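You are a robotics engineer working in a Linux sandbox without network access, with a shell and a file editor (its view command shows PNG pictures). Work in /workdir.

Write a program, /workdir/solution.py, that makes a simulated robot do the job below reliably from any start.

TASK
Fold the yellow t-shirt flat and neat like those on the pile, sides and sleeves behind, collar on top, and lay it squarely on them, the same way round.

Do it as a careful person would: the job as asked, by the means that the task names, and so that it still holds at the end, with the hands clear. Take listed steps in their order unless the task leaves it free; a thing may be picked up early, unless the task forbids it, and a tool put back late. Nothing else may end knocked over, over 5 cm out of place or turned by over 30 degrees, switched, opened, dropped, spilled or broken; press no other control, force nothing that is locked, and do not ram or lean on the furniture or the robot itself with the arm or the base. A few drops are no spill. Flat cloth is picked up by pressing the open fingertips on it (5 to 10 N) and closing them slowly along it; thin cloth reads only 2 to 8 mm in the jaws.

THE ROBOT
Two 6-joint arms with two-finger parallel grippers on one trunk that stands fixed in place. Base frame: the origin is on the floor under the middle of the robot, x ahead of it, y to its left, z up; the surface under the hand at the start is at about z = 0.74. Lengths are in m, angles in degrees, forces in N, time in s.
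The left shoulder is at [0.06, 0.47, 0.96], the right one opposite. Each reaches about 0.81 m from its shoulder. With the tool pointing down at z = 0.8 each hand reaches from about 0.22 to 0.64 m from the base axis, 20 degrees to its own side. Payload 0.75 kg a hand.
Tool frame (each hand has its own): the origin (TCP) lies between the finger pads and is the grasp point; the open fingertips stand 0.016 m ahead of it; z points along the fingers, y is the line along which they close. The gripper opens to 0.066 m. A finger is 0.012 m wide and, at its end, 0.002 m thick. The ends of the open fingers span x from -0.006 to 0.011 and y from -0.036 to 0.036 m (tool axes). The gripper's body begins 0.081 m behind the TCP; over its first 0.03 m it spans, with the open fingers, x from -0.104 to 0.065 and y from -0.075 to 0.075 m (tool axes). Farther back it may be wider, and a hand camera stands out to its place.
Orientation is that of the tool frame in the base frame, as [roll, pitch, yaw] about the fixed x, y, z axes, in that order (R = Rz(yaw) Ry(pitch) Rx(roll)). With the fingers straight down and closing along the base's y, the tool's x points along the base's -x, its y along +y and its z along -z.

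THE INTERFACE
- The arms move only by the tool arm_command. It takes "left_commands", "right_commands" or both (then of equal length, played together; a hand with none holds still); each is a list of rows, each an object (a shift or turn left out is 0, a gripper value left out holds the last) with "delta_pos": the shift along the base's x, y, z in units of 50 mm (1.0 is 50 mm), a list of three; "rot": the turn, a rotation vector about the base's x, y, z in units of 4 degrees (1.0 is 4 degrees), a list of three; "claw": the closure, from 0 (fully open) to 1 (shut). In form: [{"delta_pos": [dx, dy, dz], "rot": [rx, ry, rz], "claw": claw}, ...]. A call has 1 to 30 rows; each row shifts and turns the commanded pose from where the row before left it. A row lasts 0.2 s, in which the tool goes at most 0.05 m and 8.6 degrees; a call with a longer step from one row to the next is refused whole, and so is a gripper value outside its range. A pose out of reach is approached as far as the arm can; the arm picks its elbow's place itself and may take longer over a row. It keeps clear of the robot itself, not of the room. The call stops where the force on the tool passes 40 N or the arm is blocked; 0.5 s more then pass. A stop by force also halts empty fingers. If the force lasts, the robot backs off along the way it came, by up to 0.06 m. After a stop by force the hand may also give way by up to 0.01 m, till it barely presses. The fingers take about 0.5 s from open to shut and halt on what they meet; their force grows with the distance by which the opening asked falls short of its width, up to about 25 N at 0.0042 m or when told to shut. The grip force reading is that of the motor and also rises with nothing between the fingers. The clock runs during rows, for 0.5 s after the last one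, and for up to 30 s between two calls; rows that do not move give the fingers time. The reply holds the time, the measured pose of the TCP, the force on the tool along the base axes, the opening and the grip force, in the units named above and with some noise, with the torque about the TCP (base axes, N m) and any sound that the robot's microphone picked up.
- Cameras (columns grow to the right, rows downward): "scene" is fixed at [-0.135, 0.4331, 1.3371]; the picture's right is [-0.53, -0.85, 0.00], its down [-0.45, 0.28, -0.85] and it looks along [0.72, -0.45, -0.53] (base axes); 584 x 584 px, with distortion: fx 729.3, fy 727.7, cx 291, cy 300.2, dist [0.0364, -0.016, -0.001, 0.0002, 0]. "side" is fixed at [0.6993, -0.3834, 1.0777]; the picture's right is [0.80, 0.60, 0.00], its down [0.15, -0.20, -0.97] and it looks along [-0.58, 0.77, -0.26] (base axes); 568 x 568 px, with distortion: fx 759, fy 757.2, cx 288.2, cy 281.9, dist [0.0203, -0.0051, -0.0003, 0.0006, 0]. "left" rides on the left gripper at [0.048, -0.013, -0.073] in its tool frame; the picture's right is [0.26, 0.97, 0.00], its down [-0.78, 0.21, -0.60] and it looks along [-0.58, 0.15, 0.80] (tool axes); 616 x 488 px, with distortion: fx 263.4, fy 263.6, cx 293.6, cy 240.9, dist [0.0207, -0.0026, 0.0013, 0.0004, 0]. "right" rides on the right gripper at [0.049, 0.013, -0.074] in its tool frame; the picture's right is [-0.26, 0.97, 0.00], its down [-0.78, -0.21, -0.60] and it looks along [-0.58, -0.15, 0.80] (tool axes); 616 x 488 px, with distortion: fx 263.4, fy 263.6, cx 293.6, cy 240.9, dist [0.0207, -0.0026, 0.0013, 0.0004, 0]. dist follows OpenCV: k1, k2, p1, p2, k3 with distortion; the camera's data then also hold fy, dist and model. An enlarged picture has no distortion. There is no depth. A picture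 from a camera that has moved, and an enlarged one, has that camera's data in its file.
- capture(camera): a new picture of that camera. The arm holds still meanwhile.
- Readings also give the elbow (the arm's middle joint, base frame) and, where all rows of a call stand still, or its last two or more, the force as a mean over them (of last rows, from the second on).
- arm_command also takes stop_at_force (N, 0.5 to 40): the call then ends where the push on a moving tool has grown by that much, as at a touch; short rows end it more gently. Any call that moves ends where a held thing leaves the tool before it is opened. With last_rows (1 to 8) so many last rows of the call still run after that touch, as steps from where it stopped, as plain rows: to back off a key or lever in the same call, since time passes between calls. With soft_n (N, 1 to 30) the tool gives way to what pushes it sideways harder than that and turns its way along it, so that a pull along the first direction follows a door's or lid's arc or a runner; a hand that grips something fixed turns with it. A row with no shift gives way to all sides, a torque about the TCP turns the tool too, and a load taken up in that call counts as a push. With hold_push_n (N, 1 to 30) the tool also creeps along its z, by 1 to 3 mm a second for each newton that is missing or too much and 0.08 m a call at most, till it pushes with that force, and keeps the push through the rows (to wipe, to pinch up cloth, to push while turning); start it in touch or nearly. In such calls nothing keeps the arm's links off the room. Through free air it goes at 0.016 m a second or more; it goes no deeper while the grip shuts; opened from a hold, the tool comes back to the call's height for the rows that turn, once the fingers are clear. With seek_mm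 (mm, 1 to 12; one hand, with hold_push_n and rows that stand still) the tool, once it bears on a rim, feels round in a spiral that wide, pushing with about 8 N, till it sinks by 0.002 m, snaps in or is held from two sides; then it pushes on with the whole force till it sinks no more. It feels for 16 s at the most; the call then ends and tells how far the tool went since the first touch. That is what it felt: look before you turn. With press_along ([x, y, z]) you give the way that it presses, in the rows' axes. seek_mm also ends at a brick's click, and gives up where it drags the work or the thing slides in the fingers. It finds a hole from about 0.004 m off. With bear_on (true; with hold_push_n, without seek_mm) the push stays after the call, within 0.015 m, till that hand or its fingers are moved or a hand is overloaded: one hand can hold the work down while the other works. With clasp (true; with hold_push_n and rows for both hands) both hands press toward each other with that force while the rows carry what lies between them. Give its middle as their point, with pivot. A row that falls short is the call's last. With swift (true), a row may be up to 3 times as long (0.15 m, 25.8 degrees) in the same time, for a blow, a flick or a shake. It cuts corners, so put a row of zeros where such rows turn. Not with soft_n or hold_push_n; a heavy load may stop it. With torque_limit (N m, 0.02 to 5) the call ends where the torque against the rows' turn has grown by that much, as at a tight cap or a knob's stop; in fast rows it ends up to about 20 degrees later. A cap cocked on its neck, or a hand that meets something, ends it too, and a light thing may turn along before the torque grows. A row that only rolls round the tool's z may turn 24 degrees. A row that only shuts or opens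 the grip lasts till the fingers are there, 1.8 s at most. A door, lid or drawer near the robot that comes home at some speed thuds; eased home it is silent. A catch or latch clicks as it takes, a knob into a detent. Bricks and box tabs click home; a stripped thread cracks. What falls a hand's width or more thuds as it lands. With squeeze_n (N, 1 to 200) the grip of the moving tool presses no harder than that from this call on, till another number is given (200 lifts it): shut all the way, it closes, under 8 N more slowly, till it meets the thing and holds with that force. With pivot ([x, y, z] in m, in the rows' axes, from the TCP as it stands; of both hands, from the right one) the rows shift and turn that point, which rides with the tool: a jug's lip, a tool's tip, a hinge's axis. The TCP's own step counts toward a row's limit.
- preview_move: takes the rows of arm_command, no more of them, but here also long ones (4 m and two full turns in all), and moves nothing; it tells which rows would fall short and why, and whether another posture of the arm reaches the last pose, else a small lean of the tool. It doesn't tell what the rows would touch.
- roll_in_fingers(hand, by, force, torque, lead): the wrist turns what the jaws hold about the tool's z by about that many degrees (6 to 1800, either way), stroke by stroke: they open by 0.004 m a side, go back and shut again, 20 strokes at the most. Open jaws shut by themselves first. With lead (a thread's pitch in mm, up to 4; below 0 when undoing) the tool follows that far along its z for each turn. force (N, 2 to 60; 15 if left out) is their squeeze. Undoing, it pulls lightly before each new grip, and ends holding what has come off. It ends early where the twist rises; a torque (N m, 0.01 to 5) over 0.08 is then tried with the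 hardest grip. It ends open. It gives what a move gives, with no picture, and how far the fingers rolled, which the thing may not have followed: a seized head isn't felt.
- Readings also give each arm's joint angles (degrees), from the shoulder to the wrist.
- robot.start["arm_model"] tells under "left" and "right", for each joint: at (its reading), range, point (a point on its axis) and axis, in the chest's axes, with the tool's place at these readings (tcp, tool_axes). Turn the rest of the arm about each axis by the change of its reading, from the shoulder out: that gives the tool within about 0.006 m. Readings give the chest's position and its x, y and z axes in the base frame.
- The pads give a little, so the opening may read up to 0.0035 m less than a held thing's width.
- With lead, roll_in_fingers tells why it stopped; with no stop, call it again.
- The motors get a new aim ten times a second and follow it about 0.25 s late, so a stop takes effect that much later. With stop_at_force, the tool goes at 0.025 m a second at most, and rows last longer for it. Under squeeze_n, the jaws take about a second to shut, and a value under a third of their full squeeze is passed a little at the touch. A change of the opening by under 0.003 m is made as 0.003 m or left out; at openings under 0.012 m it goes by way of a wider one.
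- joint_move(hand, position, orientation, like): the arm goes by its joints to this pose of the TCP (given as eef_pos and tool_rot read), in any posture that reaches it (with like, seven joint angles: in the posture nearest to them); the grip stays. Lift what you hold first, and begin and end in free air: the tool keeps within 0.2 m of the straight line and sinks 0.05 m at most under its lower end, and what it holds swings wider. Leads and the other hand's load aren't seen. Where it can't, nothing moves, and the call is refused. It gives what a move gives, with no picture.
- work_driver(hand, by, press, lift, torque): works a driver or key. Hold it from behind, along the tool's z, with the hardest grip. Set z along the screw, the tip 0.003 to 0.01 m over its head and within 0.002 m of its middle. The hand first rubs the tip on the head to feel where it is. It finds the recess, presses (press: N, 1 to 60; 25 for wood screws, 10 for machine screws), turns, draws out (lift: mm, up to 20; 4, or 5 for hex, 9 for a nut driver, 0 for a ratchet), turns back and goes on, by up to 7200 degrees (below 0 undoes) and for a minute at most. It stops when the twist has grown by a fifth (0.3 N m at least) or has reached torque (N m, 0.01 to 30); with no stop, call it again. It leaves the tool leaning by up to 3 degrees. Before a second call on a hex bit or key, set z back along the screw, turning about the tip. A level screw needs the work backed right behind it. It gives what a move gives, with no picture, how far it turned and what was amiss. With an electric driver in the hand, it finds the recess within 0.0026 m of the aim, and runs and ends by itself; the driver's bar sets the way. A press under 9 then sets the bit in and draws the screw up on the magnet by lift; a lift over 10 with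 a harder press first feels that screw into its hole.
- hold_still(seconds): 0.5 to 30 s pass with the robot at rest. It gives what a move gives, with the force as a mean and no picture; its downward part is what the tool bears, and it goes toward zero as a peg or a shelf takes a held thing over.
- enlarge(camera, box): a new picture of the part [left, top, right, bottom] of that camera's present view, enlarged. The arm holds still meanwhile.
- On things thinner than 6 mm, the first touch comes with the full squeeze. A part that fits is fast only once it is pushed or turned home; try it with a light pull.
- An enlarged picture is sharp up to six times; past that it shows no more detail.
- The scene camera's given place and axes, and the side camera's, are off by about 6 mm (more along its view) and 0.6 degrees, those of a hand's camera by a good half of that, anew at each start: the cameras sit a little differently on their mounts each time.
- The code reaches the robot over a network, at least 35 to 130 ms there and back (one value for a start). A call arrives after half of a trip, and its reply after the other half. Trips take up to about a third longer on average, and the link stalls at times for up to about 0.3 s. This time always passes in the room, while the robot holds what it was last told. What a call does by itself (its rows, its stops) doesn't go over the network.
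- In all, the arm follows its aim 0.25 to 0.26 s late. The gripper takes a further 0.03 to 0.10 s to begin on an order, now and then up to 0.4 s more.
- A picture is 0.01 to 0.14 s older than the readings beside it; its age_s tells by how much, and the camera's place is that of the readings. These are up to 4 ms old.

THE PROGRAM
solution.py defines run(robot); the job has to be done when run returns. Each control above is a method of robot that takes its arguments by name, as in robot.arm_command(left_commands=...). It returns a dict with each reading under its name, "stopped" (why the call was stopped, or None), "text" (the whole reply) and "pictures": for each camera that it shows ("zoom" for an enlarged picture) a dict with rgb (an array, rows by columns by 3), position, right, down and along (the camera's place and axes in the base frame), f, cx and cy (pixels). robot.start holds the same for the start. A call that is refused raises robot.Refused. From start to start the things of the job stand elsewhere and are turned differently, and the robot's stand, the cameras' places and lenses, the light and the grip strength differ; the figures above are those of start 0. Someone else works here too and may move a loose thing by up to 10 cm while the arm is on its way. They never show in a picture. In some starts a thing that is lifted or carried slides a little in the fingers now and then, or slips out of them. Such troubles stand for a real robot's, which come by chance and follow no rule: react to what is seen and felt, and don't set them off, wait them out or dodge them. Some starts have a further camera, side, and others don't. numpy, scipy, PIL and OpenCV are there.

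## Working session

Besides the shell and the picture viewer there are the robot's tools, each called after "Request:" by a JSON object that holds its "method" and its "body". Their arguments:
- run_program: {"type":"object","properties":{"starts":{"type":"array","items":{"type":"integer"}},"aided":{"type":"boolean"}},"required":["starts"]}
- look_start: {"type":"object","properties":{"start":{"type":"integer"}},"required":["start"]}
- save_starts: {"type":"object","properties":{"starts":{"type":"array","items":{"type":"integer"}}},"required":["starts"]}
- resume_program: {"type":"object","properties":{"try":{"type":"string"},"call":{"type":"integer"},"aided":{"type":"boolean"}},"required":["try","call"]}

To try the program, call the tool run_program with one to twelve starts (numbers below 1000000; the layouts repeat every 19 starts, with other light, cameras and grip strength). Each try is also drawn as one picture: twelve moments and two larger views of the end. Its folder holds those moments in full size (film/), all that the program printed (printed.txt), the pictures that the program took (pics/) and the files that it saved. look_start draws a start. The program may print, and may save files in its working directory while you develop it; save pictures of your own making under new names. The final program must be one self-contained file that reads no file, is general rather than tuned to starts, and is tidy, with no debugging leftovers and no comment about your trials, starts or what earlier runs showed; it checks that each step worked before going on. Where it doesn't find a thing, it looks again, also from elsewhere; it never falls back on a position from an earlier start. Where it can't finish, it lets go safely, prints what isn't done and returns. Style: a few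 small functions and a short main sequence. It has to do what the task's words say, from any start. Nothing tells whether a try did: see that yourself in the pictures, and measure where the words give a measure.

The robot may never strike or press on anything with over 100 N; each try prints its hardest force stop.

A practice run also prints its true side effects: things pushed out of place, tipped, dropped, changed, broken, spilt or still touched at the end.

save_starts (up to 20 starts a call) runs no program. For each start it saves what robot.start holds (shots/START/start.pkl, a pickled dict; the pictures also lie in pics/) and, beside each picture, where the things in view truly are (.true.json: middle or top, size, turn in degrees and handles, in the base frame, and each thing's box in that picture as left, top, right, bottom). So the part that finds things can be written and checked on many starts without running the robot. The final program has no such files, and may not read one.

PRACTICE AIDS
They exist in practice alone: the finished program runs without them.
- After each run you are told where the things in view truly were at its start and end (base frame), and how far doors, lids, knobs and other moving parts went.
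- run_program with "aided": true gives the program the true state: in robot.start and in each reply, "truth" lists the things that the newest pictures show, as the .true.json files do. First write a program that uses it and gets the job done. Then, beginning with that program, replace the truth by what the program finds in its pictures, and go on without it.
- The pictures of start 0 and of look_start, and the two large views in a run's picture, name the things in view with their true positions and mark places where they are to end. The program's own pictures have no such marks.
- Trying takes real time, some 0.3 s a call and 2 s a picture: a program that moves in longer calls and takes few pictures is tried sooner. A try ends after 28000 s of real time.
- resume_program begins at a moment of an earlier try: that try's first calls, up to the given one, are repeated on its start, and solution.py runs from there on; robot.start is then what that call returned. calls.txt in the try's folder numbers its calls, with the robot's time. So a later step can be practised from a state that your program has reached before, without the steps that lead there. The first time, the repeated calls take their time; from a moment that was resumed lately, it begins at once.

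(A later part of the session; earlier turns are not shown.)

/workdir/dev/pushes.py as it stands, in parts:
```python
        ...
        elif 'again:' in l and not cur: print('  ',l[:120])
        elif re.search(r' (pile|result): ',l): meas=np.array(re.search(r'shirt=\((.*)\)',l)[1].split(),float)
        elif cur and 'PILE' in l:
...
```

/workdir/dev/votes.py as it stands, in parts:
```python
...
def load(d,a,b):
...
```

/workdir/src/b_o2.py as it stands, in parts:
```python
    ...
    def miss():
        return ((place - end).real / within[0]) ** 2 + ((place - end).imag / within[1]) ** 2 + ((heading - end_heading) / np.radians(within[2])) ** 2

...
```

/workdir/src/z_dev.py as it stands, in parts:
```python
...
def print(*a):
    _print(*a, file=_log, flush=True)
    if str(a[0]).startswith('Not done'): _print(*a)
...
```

View /workdir/pics/m.png

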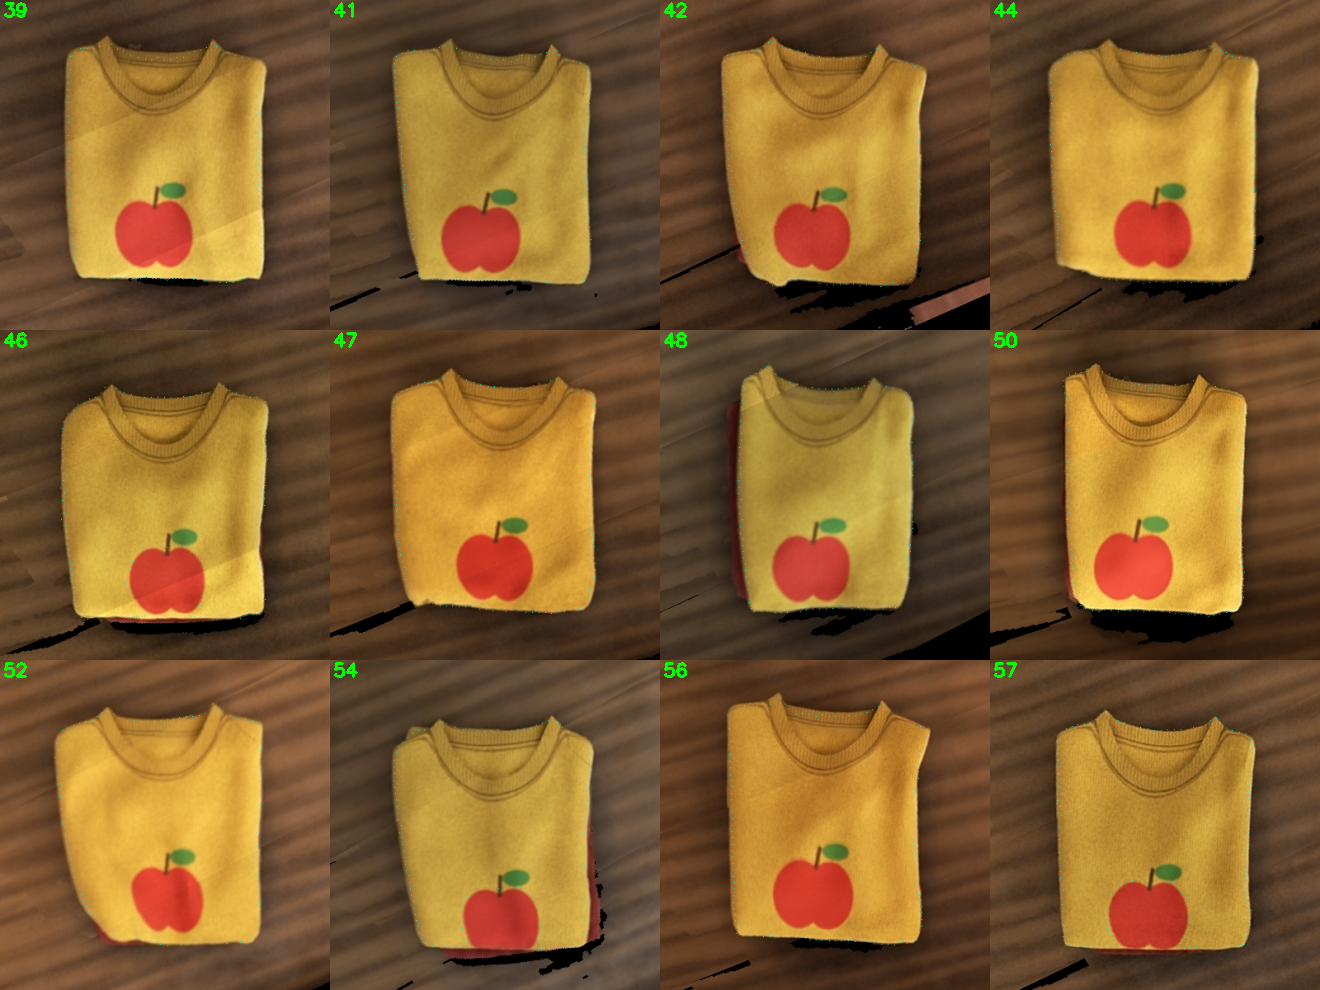

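```bash
cd /workdir; sed -i "s/r' (pile|result): '/r' (pile|result): shirt'/" dev/pushes.py; python dev/pushes.py 032 | cut -c1-150; cat > dev/lay.py <<'E'
import sys,glob,re,numpy as np
def loc(p,h,q): c,s=np.cos(np.radians(h)),np.sin(np.radians(h)); d=np.subtract(q[:2],p[:2]); return np.array([c*d[0]+s*d[1],-s*d[0]+c*d[1]])
for r in [r for a in sys.argv[1:] for r in sorted(glob.glob('/workdir/runs/'+a+'_*'),key=lambda p:int(p.split('start')[1]))]:
    T=open(r+'/log.txt').read()
    if ' on pile' not in T: continue
    a,b=T.split(' on pile',1); pile=re.findall(r' pile: shirt=\((.*)\)',a)[-1]; P=re.search(r'PILE (.*)',b)[1]; P=eval(P)
    F=re.findall(r'FULL (.*)',b); s=''
    if F and P:
        t=eval(F[-1])[0]; C=np.array([loc(P[0][0],P[0][1],c) for c in t['corners']]); C=np.array([C[np.argmax(C@d)] for d in ((1,1),(1,-1),(-1,1),(-1,-1))])
        s='TL TR BL BR '+' '.join('%3.0f,%3.0f'%tuple(1000*(abs(c)-[0.1145,0.0945])) for c in C)+' neck %.0f'%(1000*loc(P[0][0],P[0][1],t['neck'])[1])+' top %.0f'%(1000*t['top_z']-782)
    m=re.search(r'hang2: .*miss=(\S+)',a); miss=np.round(1000*np.array(eval(m[1]))).astype(int)
    half=re.findall(r' half: shirt=\((.*)\) fold=(\S+)',a)[-1]
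    print(r.split('start')[1],pile,'fold',half[1][2:5],'lean',np.round(eval(re.search(r'lean=(\S+)',b)[1])[0]),'z',miss[:,2],s)
E
python dev/lay.py 032
```

```text
== 39 (1)
   R(0,1) 0.15/+37 T5: 3 8 10 9 9 l14 | err [(-11, -7, 7), (-10, -13, 4)]
   R(0,1) 0.21/-60 T5: 0 4 7 8 11 13 7 l14 | err [(4, 2, 1), (1, -3, 2)]
   --
   L(0,-1) 0.13/+37 T3: 5 -0 9 16 -2 l32 | err [(16, 1, 4), (13, 9, 0)]
   R(0,-1) 0.23/-16 T4: 0 2 6 7 7 9 8 l14 | err [(10, -3, 2), (11, 5, -2)]
== 41 (3)
   R(0,1) 0.19/+40 T2: 7 5 6 5 6 6 l14 | err [(1, 3, 2), (2, -4, 1)]
   R(0,1) 0.17/-45 T1: 5 1 4 6 11 11 l14 | err [(4, -3, 1), (1, -8, 1)]
   --
   L(0,-1) 0.14/+39 T11: 1 1 1 1 0 l38 | err [(4, 11, -3), (6, 6, -3)]
   R(0,-1) 0.23/-34 T1: -0 3 6 7 8 9 13 l14 | err [(2, 3, -4), (2, 1, -3)]
== 42 (4)
   R(-1,0) 0.07/ +2 T0: 2 6 1 l14 | err [(-7, -17, 2), (-4, -13, 0)]
   R(0,1) 0.27/-54 T3: 1 3 6 8 9 10 15 !!row 2  40 N #95 [[0.344, -0.233, 0.766]] | err [(9, -23, 2), (11, -29, 2)]
   R(-1,0) 0.04/ -2 T1: 6 2 3 l14 | err [(-5, 4, -1), (-5, -1, -1)]
   --
   L(0,-1) 0.11/+31 T6: 6 6 5 4 l25 | err [(6, 7, -2), (13, 10, -2)]
   R(0,-1) 0.17/+18 T4: 0 6 8 12 15 5 l14 | err [(9, 11, -2), (12, 12, -3)]
   R(1,0) 0.11/ +1 T5: !!right hand out of reach, approached as far as the arm can: row 1 (row 1: the arm can't tak 6 7 !!row 3  40 N #221 [[0.328, -0
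   R(1,0) 0.08/ +2 T1: 5 5 4 4 l14 | err [(2, -4, -2), (0, -4, -3)]
== 44 (6)
   R(-1,0) 0.14/ +1 T-2: 1 3 9 14 8 l14 | err [(-13, -4, 2), (-7, -3, 0)]
   R(0,1) 0.04/ +1 T1: 6 3 3 l14 | err [(0, 4, 3), (7, -8, 2)]
   R(0,1) 0.29/-16 T0: 5 3 5 7 10 9 9 9 l14 | err [(7, -4, 2), (11, -7, 1)]
   --
   L(0,-1) 0.14/+41 T5: 7 6 10 14 !!row 2  40 N #184 [[0.325, -0.122, 0.761]] | err [(12, 42, -9), (22, 47, -11)]
   R(0,-1) 0.10/+18 T0: 0 5 7 8 l14 | err [(7, 5, 0), (13, 5, -3)]
   R(0,-1) 0.18/-42 T-0: 4 4 7 8 8 7 l14 | err [(4, -3, -1), (11, -3, -2)]
== 46 (8)
   R(0,1) 0.17/-50 T4: 3 4 7 8 9 10 l14 | err [(5, -3, 3), (1, -10, 3)]
   R(0,1) 0.09/ -3 T1: 4 4 5 5 l14 | err [(-2, 0, 2), (-6, -7, 2)]
   --
   L(0,-1) 0.09/ +2 T4: 7 6 5 6 l38 | err [(-1, 13, -4), (-4, 9, -5)]
   R(0,-1) 0.18/+45 T2: 0 6 9 14 8 10 l14 | err [(4, 7, 1), (1, 4, -1)]
== 47 (9)
   R(0,1) 0.25/ +4 T4: 2 4 3 7 7 10 12 l14 | err [(1, -1, 4), (3, -2, 4)]
   R(0,1) 0.11/-33 T3: 7 2 2 10 l14 | err [(4, -1, 1), (3, -8, 1)]
   --
   L(0,-1) 0.09/+25 T-1: 5 6 3 5 l21 | err [(6, 6, -2), (9, 10, -2)]
   R(0,-1) 0.28/ +4 T5: -0 5 11 14 4 5 8 8 l14 | err [(16, 5, -2), (19, 12, -2)]
== 48 (10)
   R(0,1) 0.29/-28 T-1: 7 2 6 7 8 9 8 10 l14 | err [(-1, -2, 2), (-5, -3, 2)]
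   --
   L(0,-1) 0.07/ +5 T4: 3 5 7 l23 | err [(2, 2, -3), (-1, 0, -4)]
   R(0,-1) 0.23/+24 T-1: 0 2 9 15 7 10 11 l14 | err [(-4, -9, -4), (-2, -7, -4)]
== 50 (12)
   R(0,1) 0.35/-41 T1: 0 4 7 10 11 13 10 9 10 10 l14 | err [(15, -6, 0), (12, -12, 1)]
   --
   L(0,-1) 0.08/ +5 T9: 6 4 3 3 l36 | err [(7, 5, -4), (4, -3, -4)]
   R(0,-1) 0.28/+38 T3: 0 5 8 13 7 9 12 4 l14 | err [(8, 8, -4), (7, 6, -3)]
== 52 (14)
   R(-1,0) 0.11/ +9 T1: 1 5 7 9 l14 | err [(-12, 1, 2), (-8, 0, 0)]
   R(0,1) 0.06/ +1 T3: 7 5 4 l14 | err [(1, -2, 4), (7, -15, 2)]
   R(0,1) 0.18/-24 T3: 4 4 5 7 7 6 l14 | err [(8, -2, 2), (10, -4, 2)]
   R(0,1) 0.05/ +9 T1: 2 5 6 l14 | err [(5, 1, 2), (10, -7, 1)]
   --
   L(0,-1) 0.14/+40 T4: 6 4 3 5 5 l38 | err [(8, 16, -2), (17, 14, -2)]
   R(0,-1) 0.20/-38 T2: 0 3 6 6 6 8 l14 | err [(3, 4, -2), (11, 0, -1)]
== 54 (16)
   R(0,1) 0.28/ -4 T0: 1 3 7 8 10 11 10 11 l14 | err [(0, 4, 3), (1, 7, 3)]
   R(0,1) 0.11/-29 T0: 4 2 3 8 l14 | err [(4, -1, 1), (2, -6, 1)]
   --
   #140 t163 again: the yellow t-shirt doesn't lie squarely on the pile:
   L(0,-1) 0.10/+26 T7: 7 6 6 7 l27 | err [(8, 14, -2), (10, 16, -2)]
   R(0,-1) 0.29/ +6 T-0: 0 3 6 10 12 7 9 9 l14 | err [(-2, -5, -4), (0, 4, -4)]
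== 56 (18)
   R(0,-1) 0.17/+45 T2: 7 4 5 5 5 6 l14 | err [(13, 13, 2), (13, 13, 0)]
   R(0,1) 0.18/+17 T2: 0 5 5 5 5 5 l14 | err [(-13, -3, 4), (-12, -9, 2)]
   R(0,1) 0.23/-66 T6: 1 6 6 9 10 14 8 l14 | err [(8, 1, 1), (6, -2, 1)]
   --
   L(0,-1) 0.09/+19 T10: 4 4 3 0 l28 | err [(5, 4, -3), (5, -2, -3)]
   R(0,-1) 0.17/ +1 T6: -0 1 7 10 16 4 l14 | err [(2, 8, -3), (4, 6, -2)]
   R(0,1) 0.08/-14 T6: 7 2 5 4 l14 | err [(3, 1, 0), (3, -4, 2)]
   R(1,0) 0.16/ -4 T5: 3 5 6 7 7 l14 | err [(-2, 7, 1), (-4, 5, 1)]
== 57 (0)
   R(-1,0) 0.13/ -0 T-0: -1 2 6 8 12 l14 | err [(-12, -6, 2), (-5, -5, -1)]
   R(0,1) 0.25/-20 T2: 4 3 5 6 10 8 9 l14 | err [(2, 1, 3), (7, -6, 2)]
   --
   L(0,-1) 0.12/+29 T4: 6 7 2 4 l31 | err [(4, 12, -2), (15, 15, -4)]
   R(0,-1) 0.15/ -2 T2: 0 2 6 8 10 l14 | err [(6, 4, -2), (16, 10, -2)]
   R(1,0) 0.08/ -9 T1: 5 4 6 6 l14 | err [(-1, 7, 3), (3, 8, 2)]
39 0.409 -0.114 -20.1 fold 218 lean [33. -6.] z [-15 -22] TL TR BL BR -12,  6 -20, -2  -1,-14  -3, -2 neck 11 top 29
41 0.388 -0.122 -16.0 fold 210 lean [ 34. -12.] z [-15 -18] TL TR BL BR  -8,  2 -21, -1  -7,-26  -1, -8 neck -11 top 32
42 0.366 -0.128 -21.4 fold 207 lean [32. -7.] z [-12 -17] TL TR BL BR -19,  1 -27,  5   0,-39   4,  3 neck -4 top 40
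44 0.400 -0.119 -22.7 fold 208 lean [32. -4.] z [-14 -19] TL TR BL BR -12,  5 -22,  8 -19,  7   2,-15 neck -8 top 30
46 0.391 -0.122 -14.6 fold 212 lean [ 34. -13.] z [-14 -18] TL TR BL BR -14,  9 -16, -3 -16,  0 -10,-14 neck 4 top 30
47 0.388 -0.120 -15.4 fold 210 lean [ 33. -12.] z [-12 -17] TL TR BL BR -20,  3 -22,  3  -6,-22  -2, -6 neck -11 top 42
48 0.374 -0.117 -21.1 fold 213 lean [30. -4.] z [-13 -18] TL TR BL BR  -9,-22 -19, -6   2,-39 -11, -7 neck -2 top 39
50 0.406 -0.129 -13.9 fold 208 lean [ 36. -16.] z [-15 -20] TL TR BL BR  -5,-11 -18, -3 -11,-28  -4, -5 neck 4 top 35
52 0.387 -0.119 -16.3 fold 207 lean [ 33. -10.] z [-14 -22] TL TR BL BR -16,  5 -23,  8 -17,-32   1,-17 neck -6 top 46
54 0.401 -0.122 -17.2 fold 217 lean [ 35. -11.] z [-14 -23] TL TR BL BR   9,-12 -26, -0 -26, -8  -6,-30 neck -7 top 29
56 0.417 -0.120 -19.6 fold 210 lean [34. -7.] z [-14 -21] TL TR BL BR -10,  5 -20, -0  -4,-18  -4, -4 neck 2 top 32
57 0.412 -0.118 -17.3 fold 215 lean [ 35. -10.] z [-12 -19] TL TR BL BR  -9, -1 -21,  0 -16, -1  -6,-16 neck -7 top 29
```

```bash
cd /workdir; python - <<'E'
import cv2,numpy as np,glob
rows=[]
for n in (5,15,17,11,18):
    r='/workdir/runs/030_start%d/'%n; I=[cv2.imread(f) for f in sorted(glob.glob(r+'cam_scene_*'))]+[cv2.imread(f) for f in sorted(glob.glob(r+'map_*result.png'))[:1]]
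    rows.append(np.hstack([cv2.resize(i,(330,330),interpolation=cv2.INTER_AREA) for i in I[:4]]))
cv2.imwrite('pics/m.png',np.vstack(rows))
E
ls runs/030_start*/cam_side* | cut -d/ -f2 | uniq | tr '\n' ' '
```

```text
030_start0 030_start11 030_start13 030_start15 030_start17 030_start18 030_start2 030_start4 030_start5 030_start7 030_start8 
```

View /workdir/pics/m.png

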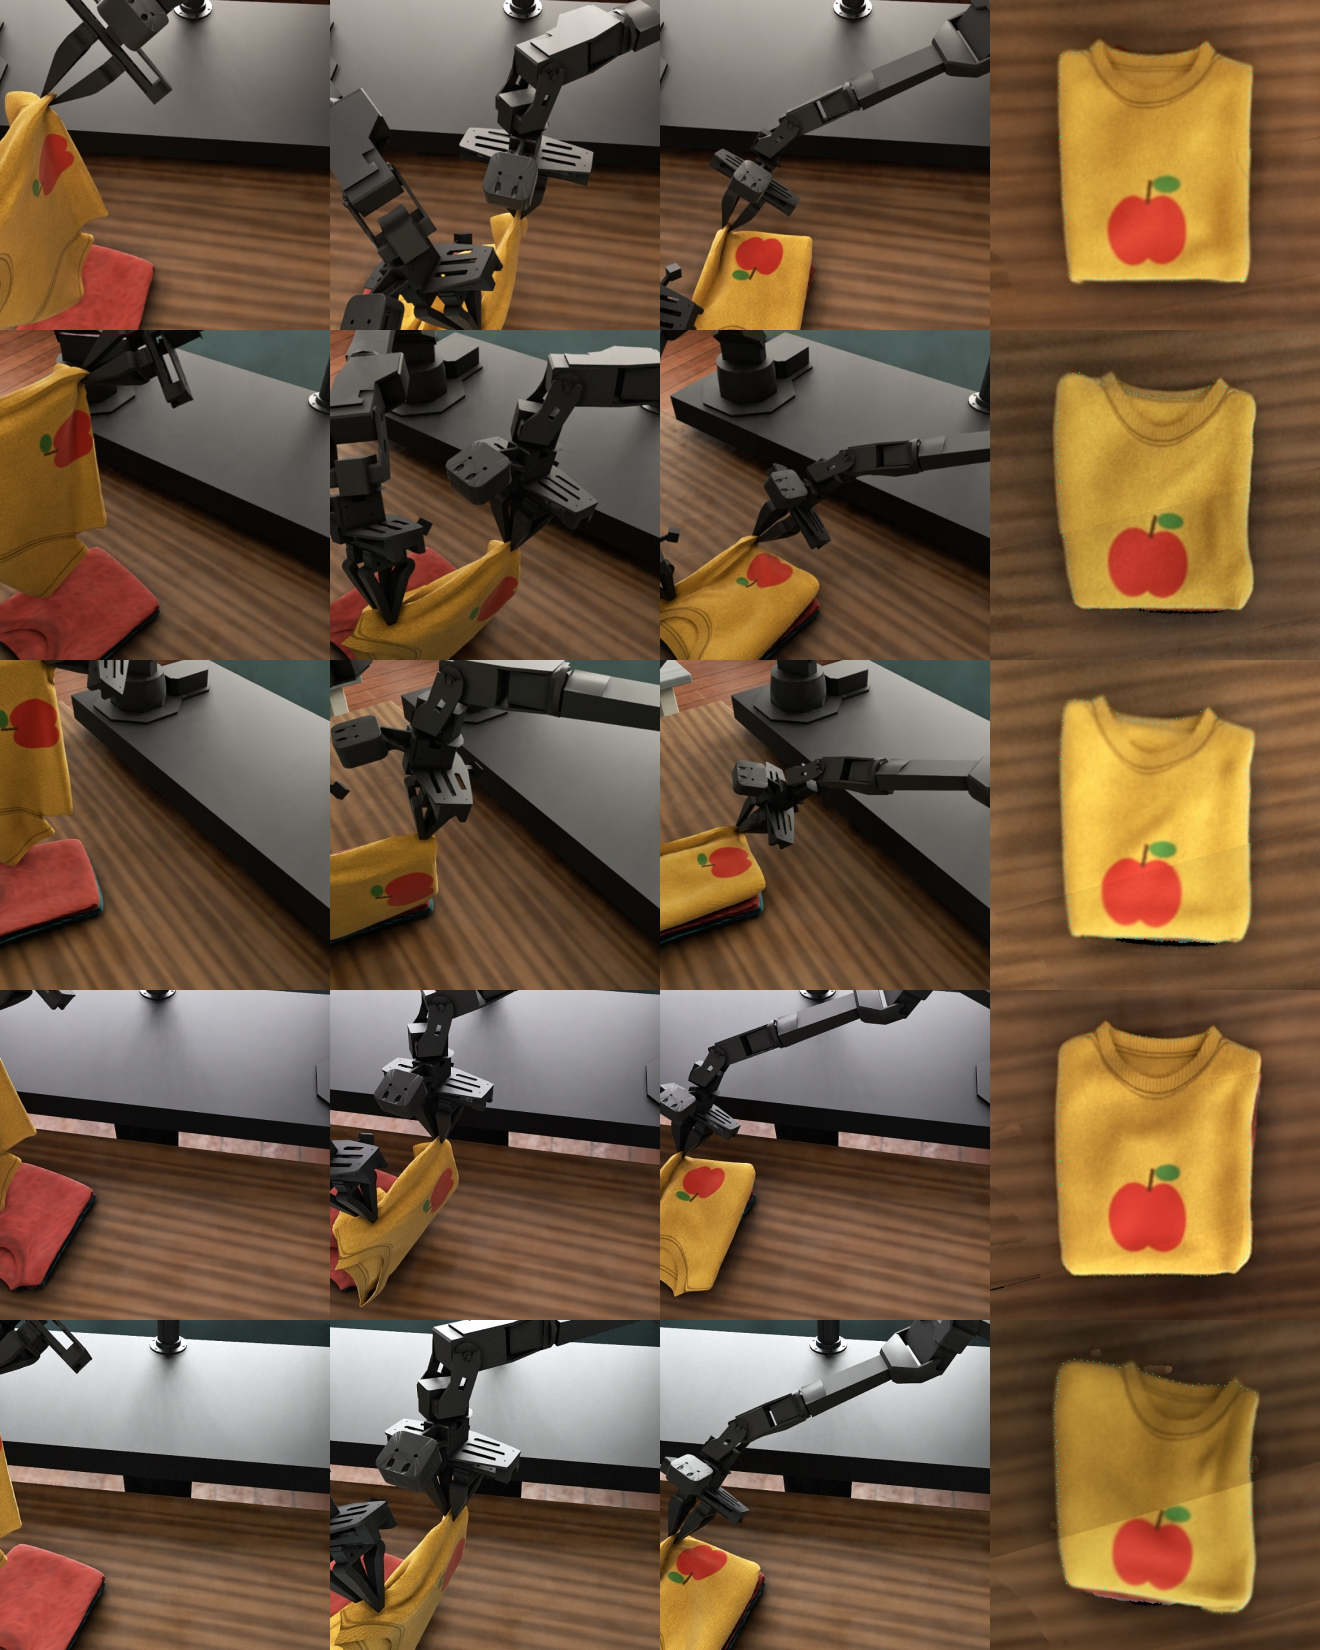

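```bash
cd /workdir; cat dev/mkres.py src/res.py; for n in 48 52 54 42 50 47; do echo $n $(grep -B6 " hang2" runs/032_start$n/log.txt | grep -E "pinch:|half:" | cut -c1-150); python - <<E
import json,glob
for f in sorted(glob.glob('/workdir/runs/032_start$n/pics/000_s*.json')):
    if 'true' not in f: d=json.load(open(f)); print('   ',f[-10:],[round(x,2) for x in d['position']],[round(x,2) for x in d['along']])
E
done
```

```text
# usage: mkres.py run:start:call ...  -> src/res.py
import sys,re,pickle,os
R={}
for a in sys.argv[1:]:
    run,s,c=a.split(':'); d=f'/workdir/runs/{run}_start{s}'
    l=[l for l in open(d+'/calls.txt') if l.split()[0]==c][0].split(); t=float(l[1]); assert l[3]=='arm_command',l
    err=eval(re.findall(r'ERR (\S+)',open(d+'/log.txt').read())[-1])
    side=any('side' in f for f in os.listdir(d)+os.listdir(d+'/pics')); R[t]=(int(s),err,side)
M=pickle.load(open('/workdir/shots/1/start.pkl','rb'))['arm_model']; M={h:{k:M[h][k] for k in ('at','axis')} for h in ('left','right')}
open('/workdir/src/res.py','w').write('RES=%r\nMODEL=%r\n'%(R,M)+'''
def resumed(robot):
    t=min(RES,key=lambda t:abs(t-robot.start['t'])); s,err,side=RES[t]; print('resumed',s,t,robot.start['t'],list(robot.start['pictures']))
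    robot.start.setdefault('arm_model',MODEL); robot.start['pictures'].setdefault('scene',None)
    if side: robot.start['pictures'].setdefault('side',None)
    arms=Arms(robot); arms.error=dict(zip(HANDS,np.array(err))); print('   ERR',fmt(arms.error))
    for h in HANDS: arms.settle(h)
    V.update(variants(s)); print('V',V)
    return arms
''')
print({t:(v[0],v[2]) for t,v in R.items()})
RES={136.0: (1, [[-0.0105, -0.0158, 0.0133, -0.0388, 0.0, -0.0031, -0.0003, -0.0013, 0.0001, -0.0045], [-0.0198, -0.0326, 0.0279, -0.0358, -0.0, 0.0031, 0.002, -0.0006, 0.0034, -0.0007]], True), 158.6: (17, [[-0.0156, -0.0283, -0.023, 0.0086, -0.0006, -0.0025, -0.0007, 0.0006, -0.0008, -0.0015], [0.0088, -0.0333, -0.0063, -0.0102, 0.0006, 0.0025, 0.0015, 0.0035, -0.002, -0.0061]], True), 135.8: (12, [[0.0172, -0.0183, -0.0385, 0.0573, -0.0, -0.0007, 0.0012, -0.0003, 0.0025, -0.0047], [-0.0193, -0.0136, 0.0211, -0.0198, 0.0, 0.0006, 0.0004, 0.0023, 0.0016, -0.0011]], True), 127.2: (4, [[0.0199, 0.005, -0.0494, 0.0377, -0.0008, -0.0032, -0.002, -0.0038, 0.0005, 0.0042], [0.0066, -0.0198, -0.036, -0.0014, 0.0008, 0.0032, -0.0022, -0.0007, -0.0057, 0.0026]], True)}
MODEL={'left': {'at': [51.54, 14.64, 0.0, 71.32, -0.03, 95.02, 51.32], 'axis': [[0.0, 0.0, -1.0], [0.783, 0.622, 0.0], [0.0, 0.0, 0.0], [0.783, 0.622, 0.0], [-0.6204, 0.7811, -0.0704], [0.783, 0.622, 0.0005], [0.0103, -0.0137, 0.9999]]}, 'right': {'at': [45.24, 24.92, 0.0, 72.32, -0.02, 83.74, 44.99], 'axis': [[0.0, 0.0, 1.0], [-0.7101, 0.7041, 0.0], [0.0, 0.0, 0.0], [-0.7101, 0.7041, 0.0], [0.6985, 0.7044, -0.126], [-0.7101, 0.7041, -0.0004], [-0.0117, -0.0124, -0.9999]]}}

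def resumed(robot):
    t=min(RES,key=lambda t:abs(t-robot.start['t'])); s,err,side=RES[t]; print('resumed',s,t,robot.start['t'],list(robot.start['pictures']))
    robot.start.setdefault('arm_model',MODEL); robot.start['pictures'].setdefault('scene',None)
    if side: robot.start['pictures'].setdefault('side',None)
    arms=Arms(robot); arms.error=dict(zip(HANDS,np.array(err))); print('   ERR',fmt(arms.error))
    for h in HANDS: arms.settle(h)
    V.update(variants(s)); print('V',V)
    return arms
48 #95 t93 half: shirt=(0.395 0.477 -79.4) fold=0.2138 misfit=0.0106 area=0.0804 #104 t108 pinch: widths=[0.0051,0.0062] miss=[[0.0034,-0.0003,-0.0006],[0.0001,0.0049,-0.0025]]
    scene.json [-0.04, 0.36, 1.42] [0.56, -0.49, -0.67]
    _side.json [0.48, 0.69, 1.02] [-0.26, -0.95, -0.18]
52 #151 t162 half: shirt=(0.399 0.485 -81.9) fold=0.2075 misfit=0.0097 area=0.0836 #160 t178 pinch: widths=[0.007,0.0061] miss=[[0.0016,-0.001,-0.0002],[0.0038,0.0066,-0.0015]]
    scene.json [0.01, 0.34, 1.43] [0.5, -0.52, -0.69]
    _side.json [0.6, -0.56, 1.07] [-0.45, 0.86, -0.23]
54 #111 t118 half: shirt=(0.381 0.480 -76.6) fold=0.2176 misfit=0.0211 area=0.078 #120 t130 pinch: widths=[0.007,0.0075] miss=[[0.004,-0.0027,0.0035],[0.0023,0.0071,-0.0015]]
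    scene.json [-0.14, -0.41, 1.31] [0.71, 0.49, -0.49]
    _side.json [0.74, 0.4, 1.07] [-0.65, -0.72, -0.25]
42 #131 t145 half: shirt=(0.400 0.481 -81.6) fold=0.2078 misfit=0.0091 area=0.0834 #140 t162 pinch: widths=[0.007,0.0062] miss=[[0.0007,-0.0012,0.0007],[0.0031,0.0062,0.0021]]
    scene.json [-0.05, 0.41, 1.45] [0.66, -0.38, -0.65]
    _side.json [0.52, -0.54, 1.04] [-0.28, 0.94, -0.19]
50 #98 t99 half: shirt=(0.391 0.477 -79.6) fold=0.2081 misfit=0.0092 area=0.0841 #108 t115 pinch: widths=[0.0055,0.0065] miss=[[0.0034,-0.0031,0.0002],[0.002,0.0074,-0.0027]]
    scene.json [-0.12, -0.4, 1.28] [0.66, 0.59, -0.47]
    _side.json [0.67, 0.5, 1.05] [-0.56, -0.8, -0.19]
47 #111 t113 half: shirt=(0.397 0.481 -80.5) fold=0.2109 misfit=0.0086 area=0.0829 #120 t125 pinch: widths=[0.0064,0.0053] miss=[[0.0041,-0.0015,-0.0012],[0.0029,0.0061,-0.0027]]
    scene.json [0.63, -0.44, 1.27] [-0.5, 0.67, -0.56]
    _side.json [0.69, 0.53, 1.09] [-0.56, -0.79, -0.26]
```

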